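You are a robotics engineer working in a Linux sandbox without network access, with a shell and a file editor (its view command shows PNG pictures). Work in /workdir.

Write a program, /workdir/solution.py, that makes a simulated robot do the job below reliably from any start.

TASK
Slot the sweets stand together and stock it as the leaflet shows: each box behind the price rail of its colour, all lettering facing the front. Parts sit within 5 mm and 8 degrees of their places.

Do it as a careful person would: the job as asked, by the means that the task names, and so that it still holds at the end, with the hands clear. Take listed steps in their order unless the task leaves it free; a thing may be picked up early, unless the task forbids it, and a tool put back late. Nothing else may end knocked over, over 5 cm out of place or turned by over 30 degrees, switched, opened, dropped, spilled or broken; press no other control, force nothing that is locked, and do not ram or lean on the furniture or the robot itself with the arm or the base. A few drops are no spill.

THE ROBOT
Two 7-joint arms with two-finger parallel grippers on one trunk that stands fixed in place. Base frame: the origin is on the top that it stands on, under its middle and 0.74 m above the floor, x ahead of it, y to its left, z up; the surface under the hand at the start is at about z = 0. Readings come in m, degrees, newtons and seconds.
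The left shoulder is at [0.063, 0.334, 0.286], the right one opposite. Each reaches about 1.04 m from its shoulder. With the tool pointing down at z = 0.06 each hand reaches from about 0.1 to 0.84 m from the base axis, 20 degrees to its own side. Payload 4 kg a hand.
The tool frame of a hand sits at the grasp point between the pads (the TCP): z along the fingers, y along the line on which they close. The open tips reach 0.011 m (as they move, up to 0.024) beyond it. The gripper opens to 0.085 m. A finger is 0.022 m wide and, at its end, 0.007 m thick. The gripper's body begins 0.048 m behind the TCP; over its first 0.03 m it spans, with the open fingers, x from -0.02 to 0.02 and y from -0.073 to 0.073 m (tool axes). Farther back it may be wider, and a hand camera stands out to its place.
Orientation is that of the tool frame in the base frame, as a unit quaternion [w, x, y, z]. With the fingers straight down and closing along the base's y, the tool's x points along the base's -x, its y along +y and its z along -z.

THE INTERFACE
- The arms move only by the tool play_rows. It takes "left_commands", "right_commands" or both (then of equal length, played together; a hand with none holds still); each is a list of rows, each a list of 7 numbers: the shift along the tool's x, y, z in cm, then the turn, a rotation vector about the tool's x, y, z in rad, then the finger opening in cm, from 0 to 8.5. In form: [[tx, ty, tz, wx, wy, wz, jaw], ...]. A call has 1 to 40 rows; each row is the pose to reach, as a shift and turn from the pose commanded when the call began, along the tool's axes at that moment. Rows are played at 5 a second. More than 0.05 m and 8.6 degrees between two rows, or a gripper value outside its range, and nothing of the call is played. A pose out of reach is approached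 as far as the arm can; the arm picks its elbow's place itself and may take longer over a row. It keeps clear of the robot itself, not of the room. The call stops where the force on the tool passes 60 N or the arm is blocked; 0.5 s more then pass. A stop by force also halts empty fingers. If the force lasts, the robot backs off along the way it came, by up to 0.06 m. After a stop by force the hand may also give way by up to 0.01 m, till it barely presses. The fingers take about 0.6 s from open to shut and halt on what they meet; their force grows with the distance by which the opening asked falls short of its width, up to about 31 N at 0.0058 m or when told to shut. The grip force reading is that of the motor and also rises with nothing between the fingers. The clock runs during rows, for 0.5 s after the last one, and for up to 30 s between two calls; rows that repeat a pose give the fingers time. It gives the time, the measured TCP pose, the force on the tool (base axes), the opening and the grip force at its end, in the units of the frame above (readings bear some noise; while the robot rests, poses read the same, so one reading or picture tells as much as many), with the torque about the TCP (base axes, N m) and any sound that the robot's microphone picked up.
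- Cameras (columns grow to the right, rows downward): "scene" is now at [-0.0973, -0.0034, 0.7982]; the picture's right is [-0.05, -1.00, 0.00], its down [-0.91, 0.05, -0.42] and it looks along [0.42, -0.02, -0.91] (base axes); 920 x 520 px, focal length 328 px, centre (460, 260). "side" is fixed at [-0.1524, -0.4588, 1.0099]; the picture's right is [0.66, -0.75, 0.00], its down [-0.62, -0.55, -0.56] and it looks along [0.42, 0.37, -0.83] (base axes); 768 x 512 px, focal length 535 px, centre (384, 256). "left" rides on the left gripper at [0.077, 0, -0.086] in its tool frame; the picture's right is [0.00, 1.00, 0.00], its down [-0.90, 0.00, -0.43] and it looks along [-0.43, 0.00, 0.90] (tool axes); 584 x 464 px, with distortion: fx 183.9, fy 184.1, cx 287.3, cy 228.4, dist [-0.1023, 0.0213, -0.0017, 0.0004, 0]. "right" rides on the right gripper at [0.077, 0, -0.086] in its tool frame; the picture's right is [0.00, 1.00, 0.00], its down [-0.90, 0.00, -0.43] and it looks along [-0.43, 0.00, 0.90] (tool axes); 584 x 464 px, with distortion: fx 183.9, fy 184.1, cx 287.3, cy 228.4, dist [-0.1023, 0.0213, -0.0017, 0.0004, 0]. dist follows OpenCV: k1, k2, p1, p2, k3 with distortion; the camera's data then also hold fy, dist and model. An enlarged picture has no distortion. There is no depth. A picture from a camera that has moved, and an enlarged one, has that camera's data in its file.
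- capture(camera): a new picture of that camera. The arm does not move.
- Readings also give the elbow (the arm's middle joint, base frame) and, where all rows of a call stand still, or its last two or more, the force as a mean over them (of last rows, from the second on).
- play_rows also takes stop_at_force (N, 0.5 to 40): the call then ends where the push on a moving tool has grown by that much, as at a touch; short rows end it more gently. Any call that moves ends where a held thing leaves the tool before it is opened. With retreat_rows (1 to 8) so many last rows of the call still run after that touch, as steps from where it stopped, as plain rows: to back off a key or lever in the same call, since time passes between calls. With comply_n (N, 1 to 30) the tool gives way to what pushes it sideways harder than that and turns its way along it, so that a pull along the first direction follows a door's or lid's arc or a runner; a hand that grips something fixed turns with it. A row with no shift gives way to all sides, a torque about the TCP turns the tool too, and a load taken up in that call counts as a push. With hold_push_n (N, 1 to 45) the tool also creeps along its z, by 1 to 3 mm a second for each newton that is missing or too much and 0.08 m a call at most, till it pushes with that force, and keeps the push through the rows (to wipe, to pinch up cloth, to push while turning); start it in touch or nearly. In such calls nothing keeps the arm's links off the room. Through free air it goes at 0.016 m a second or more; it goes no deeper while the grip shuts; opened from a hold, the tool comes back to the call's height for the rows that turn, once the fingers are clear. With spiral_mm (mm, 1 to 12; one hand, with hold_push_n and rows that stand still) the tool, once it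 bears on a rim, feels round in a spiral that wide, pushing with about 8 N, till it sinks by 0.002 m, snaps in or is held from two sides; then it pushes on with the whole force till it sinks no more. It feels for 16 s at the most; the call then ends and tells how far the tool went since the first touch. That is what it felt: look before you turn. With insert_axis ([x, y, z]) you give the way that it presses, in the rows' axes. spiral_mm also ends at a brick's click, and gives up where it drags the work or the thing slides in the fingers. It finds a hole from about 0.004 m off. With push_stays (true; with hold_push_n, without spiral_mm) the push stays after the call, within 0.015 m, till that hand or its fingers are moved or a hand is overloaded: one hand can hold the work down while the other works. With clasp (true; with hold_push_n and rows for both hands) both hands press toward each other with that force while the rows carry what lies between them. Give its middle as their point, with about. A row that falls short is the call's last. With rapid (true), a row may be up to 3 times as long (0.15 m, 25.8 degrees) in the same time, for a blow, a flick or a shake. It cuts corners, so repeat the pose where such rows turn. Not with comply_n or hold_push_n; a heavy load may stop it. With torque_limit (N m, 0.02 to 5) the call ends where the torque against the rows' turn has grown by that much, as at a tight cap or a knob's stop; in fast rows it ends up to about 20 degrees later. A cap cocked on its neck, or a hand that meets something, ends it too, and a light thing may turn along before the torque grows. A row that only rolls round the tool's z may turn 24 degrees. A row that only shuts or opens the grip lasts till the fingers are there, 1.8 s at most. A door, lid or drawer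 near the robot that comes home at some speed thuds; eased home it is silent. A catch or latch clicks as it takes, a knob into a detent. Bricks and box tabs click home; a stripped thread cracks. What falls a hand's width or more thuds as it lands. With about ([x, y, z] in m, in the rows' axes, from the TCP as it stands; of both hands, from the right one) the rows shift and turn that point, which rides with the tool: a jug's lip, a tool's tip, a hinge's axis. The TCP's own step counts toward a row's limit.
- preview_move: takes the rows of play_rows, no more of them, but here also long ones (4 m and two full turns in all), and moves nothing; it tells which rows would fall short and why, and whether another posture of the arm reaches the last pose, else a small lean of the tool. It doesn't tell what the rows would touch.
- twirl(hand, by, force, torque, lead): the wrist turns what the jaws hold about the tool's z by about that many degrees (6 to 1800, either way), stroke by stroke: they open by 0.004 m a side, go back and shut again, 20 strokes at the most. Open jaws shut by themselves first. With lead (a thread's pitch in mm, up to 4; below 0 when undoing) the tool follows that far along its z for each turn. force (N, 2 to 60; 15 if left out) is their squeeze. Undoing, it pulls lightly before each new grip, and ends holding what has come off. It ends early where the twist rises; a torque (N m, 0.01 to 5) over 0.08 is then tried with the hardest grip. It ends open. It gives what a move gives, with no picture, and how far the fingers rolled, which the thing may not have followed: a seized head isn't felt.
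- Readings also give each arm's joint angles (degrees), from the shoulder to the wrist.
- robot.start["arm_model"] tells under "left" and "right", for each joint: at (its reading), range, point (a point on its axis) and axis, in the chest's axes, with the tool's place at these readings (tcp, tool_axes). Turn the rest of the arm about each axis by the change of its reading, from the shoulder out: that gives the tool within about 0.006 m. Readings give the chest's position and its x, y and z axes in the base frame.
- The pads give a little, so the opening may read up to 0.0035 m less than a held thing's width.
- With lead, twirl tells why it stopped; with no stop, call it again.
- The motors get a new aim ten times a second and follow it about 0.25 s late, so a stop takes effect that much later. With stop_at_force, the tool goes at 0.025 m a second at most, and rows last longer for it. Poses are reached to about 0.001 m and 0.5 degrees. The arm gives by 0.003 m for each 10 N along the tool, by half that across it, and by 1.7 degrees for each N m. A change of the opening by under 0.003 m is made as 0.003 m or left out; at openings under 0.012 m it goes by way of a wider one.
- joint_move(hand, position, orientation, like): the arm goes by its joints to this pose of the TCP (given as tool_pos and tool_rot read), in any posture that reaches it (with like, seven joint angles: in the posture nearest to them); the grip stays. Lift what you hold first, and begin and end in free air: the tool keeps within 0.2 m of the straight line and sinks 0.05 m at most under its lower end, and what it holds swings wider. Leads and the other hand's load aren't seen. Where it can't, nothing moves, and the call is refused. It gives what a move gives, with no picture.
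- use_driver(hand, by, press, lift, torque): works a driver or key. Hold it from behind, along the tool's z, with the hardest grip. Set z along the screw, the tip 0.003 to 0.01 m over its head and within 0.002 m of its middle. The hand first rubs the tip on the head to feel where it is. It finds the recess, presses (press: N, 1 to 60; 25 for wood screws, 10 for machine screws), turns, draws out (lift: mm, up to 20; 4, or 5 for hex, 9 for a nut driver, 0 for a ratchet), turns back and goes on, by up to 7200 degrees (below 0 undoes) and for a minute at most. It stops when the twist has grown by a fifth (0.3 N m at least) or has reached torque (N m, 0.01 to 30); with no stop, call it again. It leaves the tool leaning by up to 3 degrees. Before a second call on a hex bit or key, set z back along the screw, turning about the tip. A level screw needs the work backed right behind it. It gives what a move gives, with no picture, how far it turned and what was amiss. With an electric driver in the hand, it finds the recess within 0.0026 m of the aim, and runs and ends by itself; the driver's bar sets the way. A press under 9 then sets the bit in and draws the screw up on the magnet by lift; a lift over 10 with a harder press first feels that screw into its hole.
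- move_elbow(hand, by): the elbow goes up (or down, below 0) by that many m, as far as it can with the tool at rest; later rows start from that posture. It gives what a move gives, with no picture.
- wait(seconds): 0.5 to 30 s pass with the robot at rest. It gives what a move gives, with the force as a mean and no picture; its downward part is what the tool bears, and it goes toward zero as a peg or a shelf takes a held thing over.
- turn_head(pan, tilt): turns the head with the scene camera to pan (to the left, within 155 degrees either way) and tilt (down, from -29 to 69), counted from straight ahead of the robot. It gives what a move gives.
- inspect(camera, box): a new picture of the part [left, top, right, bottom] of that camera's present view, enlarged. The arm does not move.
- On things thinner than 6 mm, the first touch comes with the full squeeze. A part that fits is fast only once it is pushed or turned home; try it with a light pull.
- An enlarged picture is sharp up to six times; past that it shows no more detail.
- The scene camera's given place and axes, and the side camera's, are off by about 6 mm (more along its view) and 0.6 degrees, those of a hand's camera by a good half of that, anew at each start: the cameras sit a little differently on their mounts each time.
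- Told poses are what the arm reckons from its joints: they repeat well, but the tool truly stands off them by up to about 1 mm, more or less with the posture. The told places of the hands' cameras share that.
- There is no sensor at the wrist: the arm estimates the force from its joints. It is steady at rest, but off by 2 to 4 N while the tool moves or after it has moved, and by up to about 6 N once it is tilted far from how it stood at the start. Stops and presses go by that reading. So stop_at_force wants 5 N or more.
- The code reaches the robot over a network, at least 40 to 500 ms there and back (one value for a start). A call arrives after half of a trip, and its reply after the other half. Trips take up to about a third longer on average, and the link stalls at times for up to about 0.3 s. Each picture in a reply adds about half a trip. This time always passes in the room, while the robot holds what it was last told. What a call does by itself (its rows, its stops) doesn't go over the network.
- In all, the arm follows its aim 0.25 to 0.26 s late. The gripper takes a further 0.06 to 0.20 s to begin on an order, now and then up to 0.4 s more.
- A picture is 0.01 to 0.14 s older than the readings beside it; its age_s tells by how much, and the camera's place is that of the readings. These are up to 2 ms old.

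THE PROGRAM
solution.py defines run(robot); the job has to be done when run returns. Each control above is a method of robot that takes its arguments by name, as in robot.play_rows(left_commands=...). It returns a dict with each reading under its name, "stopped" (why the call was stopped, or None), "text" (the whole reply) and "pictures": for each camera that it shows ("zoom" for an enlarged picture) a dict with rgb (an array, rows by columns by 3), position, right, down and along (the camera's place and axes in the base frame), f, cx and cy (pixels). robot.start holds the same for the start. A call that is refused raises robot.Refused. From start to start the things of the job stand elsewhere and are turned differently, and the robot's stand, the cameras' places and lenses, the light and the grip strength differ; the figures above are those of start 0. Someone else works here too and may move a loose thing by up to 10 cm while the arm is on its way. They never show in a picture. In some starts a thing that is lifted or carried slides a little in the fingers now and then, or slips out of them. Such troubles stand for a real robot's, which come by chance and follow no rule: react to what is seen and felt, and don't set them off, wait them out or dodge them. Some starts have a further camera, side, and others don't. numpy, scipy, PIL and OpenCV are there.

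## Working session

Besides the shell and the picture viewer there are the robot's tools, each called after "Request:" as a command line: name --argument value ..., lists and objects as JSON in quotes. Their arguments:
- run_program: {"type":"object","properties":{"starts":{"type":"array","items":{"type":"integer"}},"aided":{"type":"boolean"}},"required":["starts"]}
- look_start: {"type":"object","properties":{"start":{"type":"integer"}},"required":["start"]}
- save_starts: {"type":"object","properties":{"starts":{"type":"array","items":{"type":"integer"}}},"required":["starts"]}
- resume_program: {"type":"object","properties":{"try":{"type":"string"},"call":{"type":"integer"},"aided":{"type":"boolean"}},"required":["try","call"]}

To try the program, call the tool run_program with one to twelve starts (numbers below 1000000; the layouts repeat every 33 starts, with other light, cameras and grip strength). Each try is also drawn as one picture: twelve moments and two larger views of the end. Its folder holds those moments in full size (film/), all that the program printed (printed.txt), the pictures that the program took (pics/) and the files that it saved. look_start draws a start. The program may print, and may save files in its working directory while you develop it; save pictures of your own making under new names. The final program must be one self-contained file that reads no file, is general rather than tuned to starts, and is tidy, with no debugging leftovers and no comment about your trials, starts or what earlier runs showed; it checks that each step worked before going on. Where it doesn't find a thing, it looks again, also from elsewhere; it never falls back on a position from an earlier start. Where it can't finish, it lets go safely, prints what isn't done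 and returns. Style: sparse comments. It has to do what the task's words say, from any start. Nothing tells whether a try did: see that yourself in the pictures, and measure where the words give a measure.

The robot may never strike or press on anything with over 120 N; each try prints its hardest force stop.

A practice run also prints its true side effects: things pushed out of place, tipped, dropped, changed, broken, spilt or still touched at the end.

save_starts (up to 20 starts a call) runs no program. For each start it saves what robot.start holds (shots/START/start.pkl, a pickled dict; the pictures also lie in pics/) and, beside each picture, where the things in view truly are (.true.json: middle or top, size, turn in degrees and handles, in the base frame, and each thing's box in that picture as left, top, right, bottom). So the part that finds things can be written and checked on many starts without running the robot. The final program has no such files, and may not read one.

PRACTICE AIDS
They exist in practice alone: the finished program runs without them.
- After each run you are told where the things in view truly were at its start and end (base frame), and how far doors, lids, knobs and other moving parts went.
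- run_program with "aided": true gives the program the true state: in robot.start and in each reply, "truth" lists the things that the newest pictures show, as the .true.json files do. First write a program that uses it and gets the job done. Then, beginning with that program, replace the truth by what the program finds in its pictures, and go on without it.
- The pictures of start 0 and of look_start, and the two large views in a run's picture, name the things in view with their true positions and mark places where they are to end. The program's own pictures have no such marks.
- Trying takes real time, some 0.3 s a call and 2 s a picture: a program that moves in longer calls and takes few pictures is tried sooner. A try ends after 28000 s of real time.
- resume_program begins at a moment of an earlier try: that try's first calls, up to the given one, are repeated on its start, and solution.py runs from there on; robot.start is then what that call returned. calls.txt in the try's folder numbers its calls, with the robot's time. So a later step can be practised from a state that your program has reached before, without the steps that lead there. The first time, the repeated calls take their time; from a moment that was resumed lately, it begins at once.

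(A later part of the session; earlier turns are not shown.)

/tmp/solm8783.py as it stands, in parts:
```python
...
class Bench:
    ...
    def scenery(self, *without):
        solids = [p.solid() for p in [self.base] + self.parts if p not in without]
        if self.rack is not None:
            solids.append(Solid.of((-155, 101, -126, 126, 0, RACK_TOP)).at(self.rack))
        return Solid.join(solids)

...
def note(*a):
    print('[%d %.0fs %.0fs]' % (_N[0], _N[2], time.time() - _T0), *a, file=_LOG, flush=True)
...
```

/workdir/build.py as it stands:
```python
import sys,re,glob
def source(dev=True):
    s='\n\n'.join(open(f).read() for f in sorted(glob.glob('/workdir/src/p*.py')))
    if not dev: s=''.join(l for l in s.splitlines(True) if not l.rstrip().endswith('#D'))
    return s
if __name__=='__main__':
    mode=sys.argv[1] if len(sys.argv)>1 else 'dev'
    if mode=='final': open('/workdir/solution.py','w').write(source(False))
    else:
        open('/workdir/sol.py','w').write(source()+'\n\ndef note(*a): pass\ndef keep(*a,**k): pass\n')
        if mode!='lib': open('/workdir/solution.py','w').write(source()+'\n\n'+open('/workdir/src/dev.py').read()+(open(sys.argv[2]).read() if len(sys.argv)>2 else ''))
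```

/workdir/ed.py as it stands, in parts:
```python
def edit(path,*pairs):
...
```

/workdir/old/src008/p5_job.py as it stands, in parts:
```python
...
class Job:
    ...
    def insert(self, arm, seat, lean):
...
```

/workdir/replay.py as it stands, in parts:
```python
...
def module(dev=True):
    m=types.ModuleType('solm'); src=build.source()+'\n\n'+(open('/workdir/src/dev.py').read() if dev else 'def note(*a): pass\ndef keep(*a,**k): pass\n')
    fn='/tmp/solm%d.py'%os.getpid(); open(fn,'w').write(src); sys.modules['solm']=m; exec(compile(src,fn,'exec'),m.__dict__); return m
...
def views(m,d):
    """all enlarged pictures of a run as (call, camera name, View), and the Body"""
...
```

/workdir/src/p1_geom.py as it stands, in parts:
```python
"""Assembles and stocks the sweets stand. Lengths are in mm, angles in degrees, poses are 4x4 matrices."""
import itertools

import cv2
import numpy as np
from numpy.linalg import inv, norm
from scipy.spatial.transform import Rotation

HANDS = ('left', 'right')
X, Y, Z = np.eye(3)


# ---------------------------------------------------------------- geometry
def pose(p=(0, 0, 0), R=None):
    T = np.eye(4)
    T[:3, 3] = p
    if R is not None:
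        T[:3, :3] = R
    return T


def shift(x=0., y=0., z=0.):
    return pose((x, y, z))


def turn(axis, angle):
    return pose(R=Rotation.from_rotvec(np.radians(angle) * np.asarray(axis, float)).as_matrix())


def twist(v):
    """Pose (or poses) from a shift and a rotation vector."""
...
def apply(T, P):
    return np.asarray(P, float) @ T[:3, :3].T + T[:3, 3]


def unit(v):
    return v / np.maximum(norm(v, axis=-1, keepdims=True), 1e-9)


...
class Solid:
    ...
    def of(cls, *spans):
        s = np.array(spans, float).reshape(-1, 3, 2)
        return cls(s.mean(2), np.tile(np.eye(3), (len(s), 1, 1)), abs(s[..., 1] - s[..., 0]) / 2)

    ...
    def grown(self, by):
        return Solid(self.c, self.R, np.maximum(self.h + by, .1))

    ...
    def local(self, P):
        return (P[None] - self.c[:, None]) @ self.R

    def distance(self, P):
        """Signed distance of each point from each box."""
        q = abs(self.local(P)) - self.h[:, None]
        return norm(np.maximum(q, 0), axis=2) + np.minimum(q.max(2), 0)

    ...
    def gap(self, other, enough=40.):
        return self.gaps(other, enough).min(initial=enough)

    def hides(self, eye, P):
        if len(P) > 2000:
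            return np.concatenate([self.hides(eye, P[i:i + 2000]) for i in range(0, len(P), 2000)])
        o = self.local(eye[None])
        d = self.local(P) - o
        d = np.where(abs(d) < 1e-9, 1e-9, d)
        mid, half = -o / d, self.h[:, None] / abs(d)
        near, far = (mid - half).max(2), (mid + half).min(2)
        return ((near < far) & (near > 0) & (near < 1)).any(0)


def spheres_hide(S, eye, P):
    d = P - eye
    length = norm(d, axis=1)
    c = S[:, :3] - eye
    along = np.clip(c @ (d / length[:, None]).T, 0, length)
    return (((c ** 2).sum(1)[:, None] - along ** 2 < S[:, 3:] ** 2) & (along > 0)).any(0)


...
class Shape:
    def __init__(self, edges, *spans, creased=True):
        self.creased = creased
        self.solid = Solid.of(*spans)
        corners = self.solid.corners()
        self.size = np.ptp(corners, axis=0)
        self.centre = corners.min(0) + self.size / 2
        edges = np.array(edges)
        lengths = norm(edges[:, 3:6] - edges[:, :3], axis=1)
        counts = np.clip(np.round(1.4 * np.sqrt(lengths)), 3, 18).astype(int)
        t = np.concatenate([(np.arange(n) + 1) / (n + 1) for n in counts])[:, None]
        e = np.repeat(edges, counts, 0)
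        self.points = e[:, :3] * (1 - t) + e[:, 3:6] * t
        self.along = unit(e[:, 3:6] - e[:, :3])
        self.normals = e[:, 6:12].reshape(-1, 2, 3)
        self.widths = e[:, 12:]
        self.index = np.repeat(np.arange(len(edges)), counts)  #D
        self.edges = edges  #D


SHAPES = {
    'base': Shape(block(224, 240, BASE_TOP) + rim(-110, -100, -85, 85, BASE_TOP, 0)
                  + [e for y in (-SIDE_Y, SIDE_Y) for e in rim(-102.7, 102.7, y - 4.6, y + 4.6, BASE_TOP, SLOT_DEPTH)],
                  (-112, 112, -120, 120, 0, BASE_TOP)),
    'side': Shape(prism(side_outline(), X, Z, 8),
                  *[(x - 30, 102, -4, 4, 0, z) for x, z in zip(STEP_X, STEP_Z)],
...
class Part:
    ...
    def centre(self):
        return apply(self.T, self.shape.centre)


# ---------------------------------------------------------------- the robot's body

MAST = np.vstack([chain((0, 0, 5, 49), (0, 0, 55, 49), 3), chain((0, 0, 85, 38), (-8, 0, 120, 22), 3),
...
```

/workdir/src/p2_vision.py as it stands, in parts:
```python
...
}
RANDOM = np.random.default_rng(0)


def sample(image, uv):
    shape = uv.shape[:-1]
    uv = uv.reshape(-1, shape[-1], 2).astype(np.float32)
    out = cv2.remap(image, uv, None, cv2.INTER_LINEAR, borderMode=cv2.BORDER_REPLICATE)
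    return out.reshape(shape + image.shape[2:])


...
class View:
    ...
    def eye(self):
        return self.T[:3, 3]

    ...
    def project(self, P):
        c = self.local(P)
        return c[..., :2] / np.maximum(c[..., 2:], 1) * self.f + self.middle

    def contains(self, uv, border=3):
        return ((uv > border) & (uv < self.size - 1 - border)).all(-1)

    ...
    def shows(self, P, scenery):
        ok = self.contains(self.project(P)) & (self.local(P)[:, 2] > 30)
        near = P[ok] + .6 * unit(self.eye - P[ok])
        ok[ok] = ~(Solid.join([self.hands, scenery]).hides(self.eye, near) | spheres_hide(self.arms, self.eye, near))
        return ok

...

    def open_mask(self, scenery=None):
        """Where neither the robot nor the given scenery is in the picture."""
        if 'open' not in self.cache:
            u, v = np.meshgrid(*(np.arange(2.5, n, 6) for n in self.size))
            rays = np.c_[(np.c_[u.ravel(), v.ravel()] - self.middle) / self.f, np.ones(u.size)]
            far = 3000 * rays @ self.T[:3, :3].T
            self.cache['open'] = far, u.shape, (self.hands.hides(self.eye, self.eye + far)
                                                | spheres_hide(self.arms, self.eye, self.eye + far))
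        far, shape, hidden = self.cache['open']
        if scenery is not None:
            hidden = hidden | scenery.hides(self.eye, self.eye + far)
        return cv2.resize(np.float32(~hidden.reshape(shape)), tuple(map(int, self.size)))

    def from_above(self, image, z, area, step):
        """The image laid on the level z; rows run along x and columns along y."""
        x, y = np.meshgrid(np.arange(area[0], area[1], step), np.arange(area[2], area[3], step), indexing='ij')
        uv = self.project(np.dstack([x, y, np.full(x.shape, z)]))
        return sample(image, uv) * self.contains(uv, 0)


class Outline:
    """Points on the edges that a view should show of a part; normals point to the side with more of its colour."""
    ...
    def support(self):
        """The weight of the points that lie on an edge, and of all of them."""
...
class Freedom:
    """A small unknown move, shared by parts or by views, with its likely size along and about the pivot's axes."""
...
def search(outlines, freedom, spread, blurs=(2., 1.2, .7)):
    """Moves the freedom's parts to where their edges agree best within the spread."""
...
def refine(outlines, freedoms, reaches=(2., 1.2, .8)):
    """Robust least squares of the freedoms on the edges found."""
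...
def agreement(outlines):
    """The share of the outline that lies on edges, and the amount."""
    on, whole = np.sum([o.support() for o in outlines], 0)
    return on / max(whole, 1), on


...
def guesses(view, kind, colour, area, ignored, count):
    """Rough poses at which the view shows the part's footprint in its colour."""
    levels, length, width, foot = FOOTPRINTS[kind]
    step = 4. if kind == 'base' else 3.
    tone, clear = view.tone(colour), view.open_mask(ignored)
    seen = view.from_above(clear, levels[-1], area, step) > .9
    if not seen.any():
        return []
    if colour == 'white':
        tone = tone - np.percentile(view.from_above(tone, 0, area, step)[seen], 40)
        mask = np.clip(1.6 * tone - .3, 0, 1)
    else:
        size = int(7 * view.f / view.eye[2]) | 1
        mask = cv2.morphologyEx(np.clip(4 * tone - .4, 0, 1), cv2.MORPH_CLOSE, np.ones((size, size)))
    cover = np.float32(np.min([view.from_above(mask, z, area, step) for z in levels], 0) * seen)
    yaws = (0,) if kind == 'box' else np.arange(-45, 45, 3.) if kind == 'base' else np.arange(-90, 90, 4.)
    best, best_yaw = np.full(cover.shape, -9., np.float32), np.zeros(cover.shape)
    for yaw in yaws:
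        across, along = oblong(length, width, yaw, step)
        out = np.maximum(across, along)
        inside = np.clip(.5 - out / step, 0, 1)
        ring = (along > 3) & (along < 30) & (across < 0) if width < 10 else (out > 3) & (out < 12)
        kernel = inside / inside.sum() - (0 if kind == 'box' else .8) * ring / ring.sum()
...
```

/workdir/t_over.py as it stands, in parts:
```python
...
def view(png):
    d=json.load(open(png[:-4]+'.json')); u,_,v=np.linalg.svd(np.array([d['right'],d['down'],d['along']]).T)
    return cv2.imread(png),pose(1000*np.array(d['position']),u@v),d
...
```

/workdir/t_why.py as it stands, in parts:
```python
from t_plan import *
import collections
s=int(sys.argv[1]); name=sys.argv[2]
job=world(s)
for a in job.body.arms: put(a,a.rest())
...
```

View /workdir/m.png

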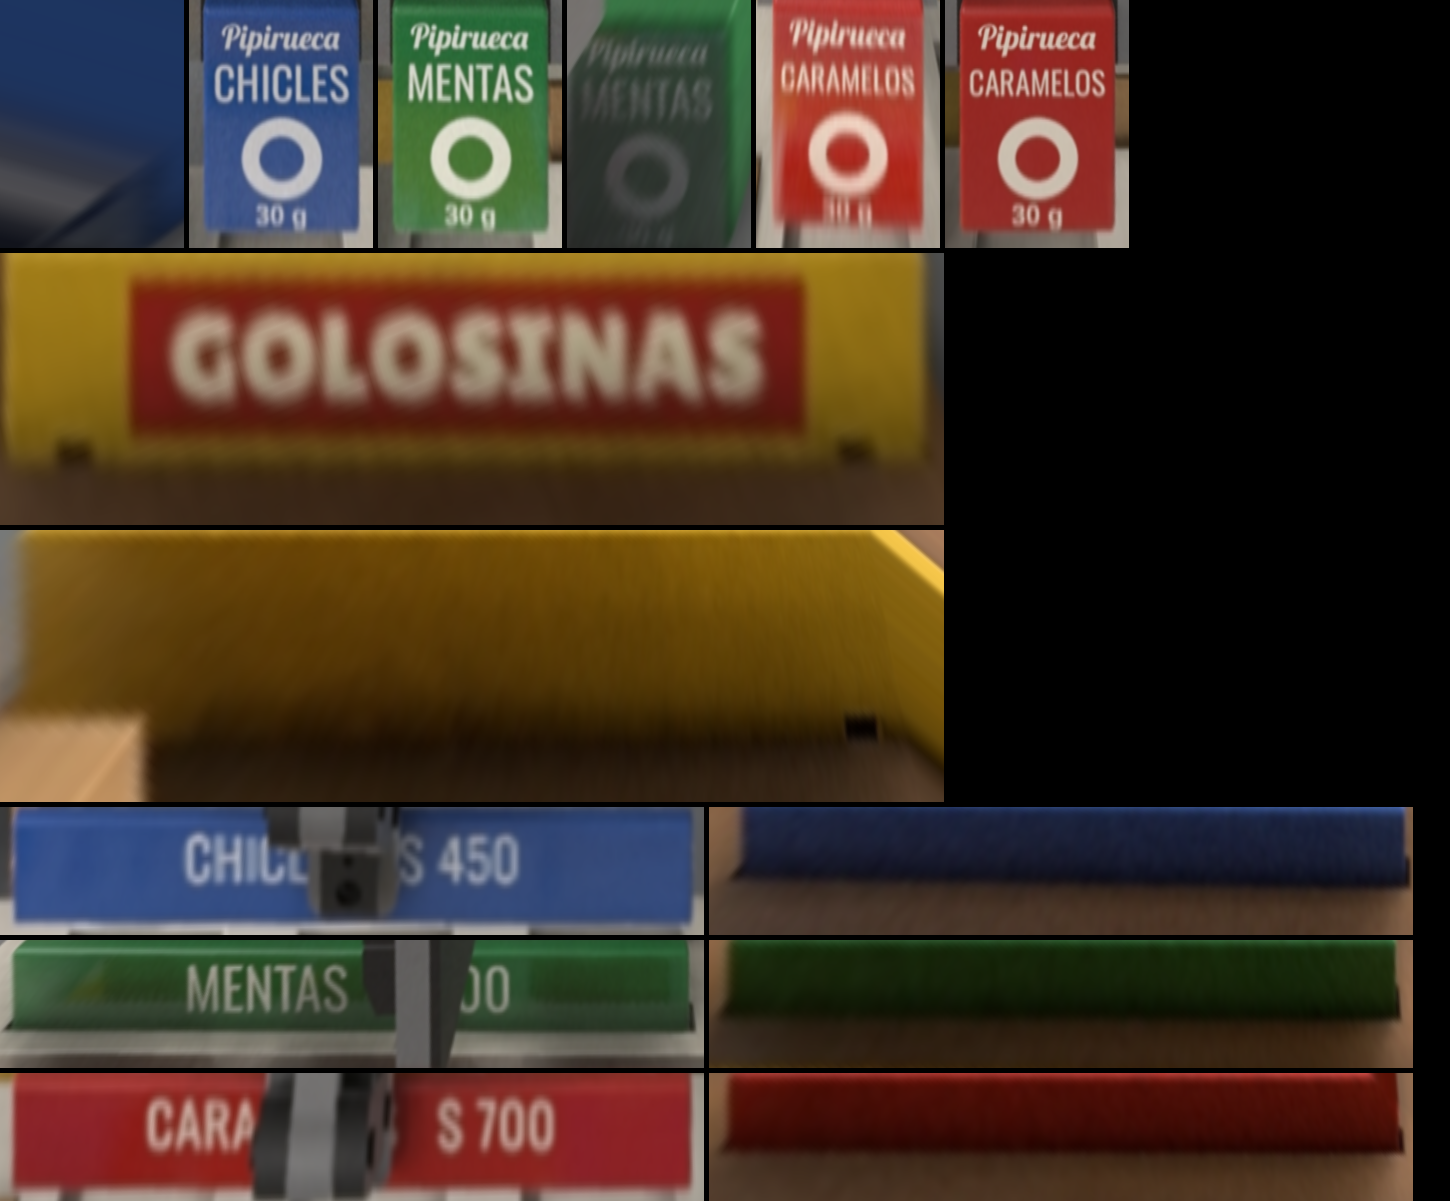

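```bash
cd /workdir && cat ed.py && cat > /tmp/e1.py <<'E'
import sys; sys.path.insert(0,'/workdir')
from ed import edit
edit('src/p1_geom.py',
 ("    def hides(self, eye, P):", "def spheres_hide"),
'''    def entry(self, eye, P):
        """The share of the way from the eye to each point at which the first box is met."""
        if len(P) > 2000:
            return np.concatenate([self.entry(eye, P[i:i + 2000]) for i in range(0, len(P), 2000)])
        o = self.local(eye[None])
        d = self.local(P) - o
        d = np.where(abs(d) < 1e-9, 1e-9, d)
        mid, half = -o / d, self.h[:, None] / abs(d)
        near, far = (mid - half).max(2), (mid + half).min(2)
        return np.where((near < far) & (near > 0), near, 1).min(0, initial=1)

    def hides(self, eye, P):
        return self.entry(eye, P) < 1

    def skin(self, count):
        """Points spread evenly over the surface of these upright boxes, and the normals there."""
        areas = np.tile(self.h.prod(1, keepdims=True) / self.h, 2).ravel()
        box, face = np.divmod(RANDOM.choice(len(areas), 6 * count, p=areas / areas.sum()), 6)
        normals = np.vstack([np.eye(3), -np.eye(3)])[face]
        P = self.c[box] + self.h[box] * np.where(normals, normals, RANDOM.uniform(-1, 1, normals.shape))
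        outer = np.flatnonzero((self.distance(P + .1 * normals) > 0).all(0) & ((self.distance(P) < .01).argmax(0) == box))
        return P[outer[:count]], normals[outer[:count]]


''',
 "X, Y, Z = np.eye(3)\n", "X, Y, Z = np.eye(3)\nRANDOM = np.random.default_rng(0)\n",
 "import cv2\nimport numpy as np\nfrom numpy.linalg import inv, norm\n", "import cv2\nimport numpy as np\nfrom numpy.linalg import inv, norm\nfrom scipy import ndimage\n",
 "import itertools\n", "import collections\nimport itertools\n",
 "        self.centre = corners.min(0) + self.size / 2\n",
 """        self.centre = corners.min(0) + self.size / 2
        self.flips = [pose(self.centre) @ turn(axis, 180) @ pose(-self.centre) for axis in (np.zeros(3), X, Y, Z)]
        self.per_mm = np.r_[1, 1, 1, np.degrees(2.5 / np.sqrt(self.size @ self.size - self.size ** 2))]
""",
 """        return apply(self.T, self.shape.centre)
""", """        return apply(self.T, self.shape.centre)

    def fallen(self):
        return self.T[2, 2] < .95
""")
edit('src/p2_vision.py', "RANDOM = np.random.default_rng(0)\n", "",
 ("    def open_mask(self, scenery=None):", "    def from_above"),
'''    def depths(self, scenery=None):
        """How far off the robot or the given scenery is at each pixel; FAR where there is neither."""
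        if 'rays' not in self.cache:
            u, v = np.meshgrid(*(np.arange(2.5, n, 6) for n in self.size))
            rays = np.c_[(np.c_[u.ravel(), v.ravel()] - self.middle) / self.f, np.ones(u.size)]
            ends = self.eye + FAR * rays @ self.T[:3, :3].T
            self.cache['rays'] = ends, u.shape, ~(self.hands.hides(self.eye, ends) | spheres_hide(self.arms, self.eye, ends))
        ends, shape, clear = self.cache['rays']
        depths = np.float32(FAR * clear * (1 if scenery is None else scenery.entry(self.eye, ends))).reshape(shape)
        return cv2.resize(depths, tuple(map(int, self.size)), interpolation=cv2.INTER_NEAREST)

    def open_mask(self, scenery=None):
        return cv2.blur(np.float32(self.depths(scenery) >= FAR), (6, 6))

    def mask(self, colour, area, ignored):
        """How surely each pixel is of the colour; white is what is paler than the table in the area."""
        tone = self.tone(colour)
        if colour == 'white':
            table = self.from_above(tone, 0, area, 4.)[self.from_above(self.open_mask(ignored), 0, area, 4.) > .9]
            return np.clip(1.6 * (tone - np.percentile(table if len(table) else tone, 40)) - .3, 0, 1).astype(np.float32)
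        size = int(7 * self.f / self.eye[2]) | 1
        return cv2.morphologyEx(np.clip(4 * tone - (2.2 if colour == 'tan' else .4), 0, 1), cv2.MORPH_CLOSE, np.ones((size, size)))

''',
 "\n\ndef sample(image, uv):", "FAR = 3000.\n\n\ndef sample(image, uv):",
 ("    tone, clear = view.tone(colour), view.open_mask(ignored)", "    cover = np.float32("),
'''    seen = view.from_above(view.open_mask(ignored), levels[-1], area, step) > .9
    if not seen.any():
        return []
    mask = view.mask(colour, area, ignored)
''')
open('src/p2_vision.py','a').write('''

# ---------------------------------------------------------------- vision of parts that lie anyhow

def grid(ys, zs):
    return np.array(list(itertools.product(ys, zs)), float)


def circle(z, radius):
    a = np.linspace(0, 2 * np.pi, 20, endpoint=False)
    return np.c_[radius * np.cos(a), z + radius * np.sin(a)]


# Spots (y, z) of the front that bear white ink, and spots that are bare.
LETTERING = {'box': (circle(19, 7.8), np.vstack([circle(19, 2.5), grid((-14, 14), np.arange(12, 27, 2))])),
             'rail': (grid(np.arange(-38, 39, 1.5), (18, 20)), grid(np.arange(-38, 39, 3), (6, 8))),
             'header': (grid(np.arange(-70, 71, 3), (39, 45)), grid(np.arange(-70, 71, 6), (17, 23)))}


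def legibility(view, part, scenery):
    """Above zero where the view shows the lettering as the part's pose has it, below where it should but doesn't."""
    score = 0.
    for T in [part.T, part.T @ turn(Z, 180)][:(part.kind in LETTERING) + (part.kind == 'box')]:
        facing = T[:3, 0] @ unit(part.centre() - view.eye)
        spots = [apply(T, np.c_[np.full(len(s), -part.shape.size[0] / 2), s]) for s in LETTERING[part.kind]]
        shown = [view.shows(P, scenery) for P in spots]
        share = min(s.mean() for s in shown)
        if facing > .2 and share > .3:
            ink, bare = (sample(view.rgb, view.project(P[s])) for P, s in zip(spots, shown))
            contrast = (ink.min(1).mean() - bare.min(1).mean()) / max(ink.max(1).mean(), .1)
            score += facing * share * (contrast - .06)
    return score


def orient(part, views, scenery, likely):
    """Settles which way round the part is, by its edges and its lettering; tells whether that has changed."""
    options = [Part(part.kind, part.colour, part.T @ flip) for flip in part.shape.flips]
    on, whole = np.sum([[Outline(view, p, scenery).support() for p in options] for view in views], 0).T
    merit = (2 * on - whole) / max(whole.max(), 30) * (part.kind not in ('box', 'rail'))
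    merit += [sum(legibility(view, p, scenery) for view in views) + .02 * (p.T * likely)[:3, :3].sum() for p in options]
    note('    orient', part, merit)  #D
    part.T = options[merit.argmax()].T
    return merit.argmax() > 0


class Traces:
    """Where a view shows a colour that no known part accounts for."""

    def __init__(self, view, colours, area, scenery, alike):
        self.view, self.blurred = view, {}
        self.depths = cv2.erode(view.depths(scenery), np.ones((5, 5)))
        known = view.depths(alike.grown(2))
        known = (known < FAR) & (known <= view.depths(scenery.grown(-2)))
        mask = np.max([view.mask(colour, area, scenery) for colour in colours], 0)
        self.signs = np.float32((2.5 * mask - 1.5) * ~(cv2.dilate(np.uint8(known), np.ones((5, 5))).astype(bool) & (mask > .3)))

    def at(self, P, blur):
        """For each point: 1 where it may be of the part, less than 0 where it can't, 0 where it isn't shown."""
        if blur not in self.blurred:
            self.blurred = {blur: cv2.GaussianBlur(self.signs, (0, 0), blur * self.view.f / self.view.eye[2])}
        uv, depth = self.view.project(P), self.view.local(P)[..., 2]
        return sample(self.blurred[blur], uv) * (self.view.contains(uv) & (depth > 30) & (depth < sample(self.depths, uv) + 3))


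def lumps(traces, area, count):
    """The largest clouds of points at which the views agree that there is something."""
    P = np.stack(np.meshgrid(np.arange(*area[:2], 6.), np.arange(*area[2:], 6.), np.arange(2, 230, 6.), indexing='ij'), -1)
    votes = np.array([[t.at(layer, 1.5) for layer in P] for t in traces])
    labels, n = ndimage.label(np.where(votes > 0, votes, 2 * votes).sum(0) > 1.3, np.ones((3, 3, 3)))
    sizes = np.bincount(labels.ravel(), minlength=n + 1)[1:]
    return [P[labels == i + 1] for i in np.argsort(-sizes)[:count] if sizes[i] >= 12]


def coverings(traces, shape, lump):
    """A few poses at which the shape covers most of the traces and least of anything else."""
    points, normals = shape.solid.skin(140)
    points, corners = points - shape.centre, shape.solid.corners() - shape.centre

    def score(T, blur):
        R = T[:, :3, :3].transpose(0, 2, 1)
        P, N = points @ R + T[:, None, :3, 3], normals @ R
        cover = sum((t.at(P, blur) * np.maximum(N @ unit(t.view.eye - lump.mean(0)), 0)).mean(1) for t in traces)
        return cover + .02 * np.minimum((corners @ R)[..., 2].min(1) + T[:, 2, 3] + 1, 0)

    n = 4000
    square = Rotation.create_group('O')[RANDOM.integers(24, size=n)]
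    spin = Rotation.from_rotvec(RANDOM.normal(size=(n, 3)) * RANDOM.choice((0, .5), (n, 1)) * (1, 1, 0)) \\
        * Rotation.from_rotvec(np.outer(RANDOM.uniform(0, np.pi, n), Z))
    T = twist(np.c_[lump[RANDOM.integers(len(lump), size=(n, 3))].mean(1), np.degrees((spin * square).as_rotvec())])
    for blur, kept, rounds in ((6., 80, 4), (3., 40, 5), (1.5, 16, 5), (.7, 8, 4)):
        T = T[np.argsort(-score(T, blur))[:kept]]
        for _ in range(rounds):
            steps = RANDOM.normal(size=(kept, 24, 6)) * blur * shape.per_mm * RANDOM.choice((0, .6, 2), (kept, 24, 6))
            steps[:, 0] = 0
            trials = T[:, None] @ twist(steps.reshape(-1, 6)).reshape(kept, -1, 4, 4)
            T = trials[np.arange(kept), score(trials.reshape(-1, 4, 4), blur).reshape(kept, -1).argmax(1)]
    return T[np.argsort(-score(T, .7))[:4]] @ pose(-shape.centre)


def lay_flat(part, scenery):
    """The part's pose if it rests squarely on the table or on the scenery, or None where it plainly doesn't."""
    R, centre = part.T[:3, :3], part.centre()
    i = abs(R[2]).argmax()
    T = pose(centre) @ twist(np.r_[0, 0, 0, np.degrees(np.cross(R[:, i] * np.sign(R[2, i]), Z))]) @ pose(-centre) @ part.T
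    for level in np.unique(np.round(np.r_[0, scenery.corners()[:, 2].reshape(-1, 8).max(1)], 1)):
        resting = shift(z=level - part.shape.solid.at(T).corners()[:, 2].min()) @ T
        solid = part.shape.solid.at(resting)
        if norm(solid.corners() - part.solid().corners(), axis=1).max() < 3.5 and (level == 0 or solid.gap(scenery) < .5):
            return resting
    return None


def pick_out(kind, colour, views, traces, lump, scenery, likely):
    """Fits a part, however it lies, to a lump; gives the part, the share of its outline that is found, and the amount."""
    def outlines():
        return [Outline(view, part, scenery) for view in views]

    results = []
    for T in coverings(traces, SHAPES[kind], lump):
        part = Part(kind, colour, T)
        for spread in (4, 2):
            orient(part, views, scenery, likely)
            freedom = Freedom.of(part, spread * part.shape.per_mm)
            search(outlines(), freedom, freedom.sigma)
            refine(outlines(), [freedom])
        results.append((part, *agreement(outlines())))
    part, share, amount = max(results, key=lambda r: (r[1] - .4) * r[2])
    resting = lay_flat(part, scenery)
    if resting is not None:
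        part.T = resting
        refine(outlines(), [Freedom([part], (2, 2, 0, 0, 0, 2), pose(part.centre()))])
    orient(part, views, scenery, likely)
    return part, share, amount
''')
E
python3 /tmp/e1.py && sed -n 1,12p src/p2_vision.py
```

```text
def edit(path,*pairs):
    s=open(path).read()
    for a,b in zip(pairs[::2],pairs[1::2]):
        if isinstance(a,tuple):
            assert s.count(a[0])==1,(a[0],s.count(a[0])); i=s.index(a[0]); j=s.index(a[1],i+1) if a[1] else len(s); s=s[:i]+b+s[j:]
        else:
            assert s.count(a)==1,(a,s.count(a)); s=s.replace(a,b)
    open(path,'w').write(s)
# ---------------------------------------------------------------- vision

TONES = {
    'yellow': lambda r, g, b: (np.minimum(r, g) - 1.6 * b) / .6,
    'red': lambda r, g, b: (r - 1.2 * np.maximum(g, b) - 1.2 * abs(g - b)) / .7,
    'green': lambda r, g, b: (g - 1.07 * np.maximum(r, b)) / .3,
    'blue': lambda r, g, b: (b - 1.1 * np.maximum(r, g)) / .5,
    'tan': lambda r, g, b: np.minimum(r - 1.1 * b, np.minimum(5 * (b - .28 * r), 6 * (g - .58 * r))) / .45,
    'white': lambda r, g, b: np.log(np.minimum(np.minimum(r, g), b) + .15) / .55 + 3,
}
FAR = 3000.
```

```bash
cd /workdir && cat > t_tan.py <<'E'
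import replay,sys,os,numpy as np,cv2
os.chdir('/workdir/out'); m=replay.module(False)
rows=[]
for s in (33,36,40,46):
    V,body=replay.views(m,'/workdir/runs/011_start%d'%s)
    hv=[v for n,c,v in V if c=='right'][3:5]+[v for n,c,v in V if c=='scene'][3:4]
    row=[]
    for v in hv:
        t=v.tone('tan'); im=np.clip(v.rgb[...,::-1]*105,0,255).astype(np.uint8)
        col=np.zeros_like(im); col[t>.15]=(120,0,0); col[t>.4]=(0,120,0); col[t>.55]=(0,200,200); col[t>.8]=(255,255,255)
        for a in(im,col): row.append(cv2.resize(a,(300,240),interpolation=cv2.INTER_AREA))
    rows.append(np.hstack(row))
cv2.imwrite('/workdir/m.png',np.vstack(rows))
E
OMP_NUM_THREADS=1 python3 t_tan.py
```

```text
(no output)
```

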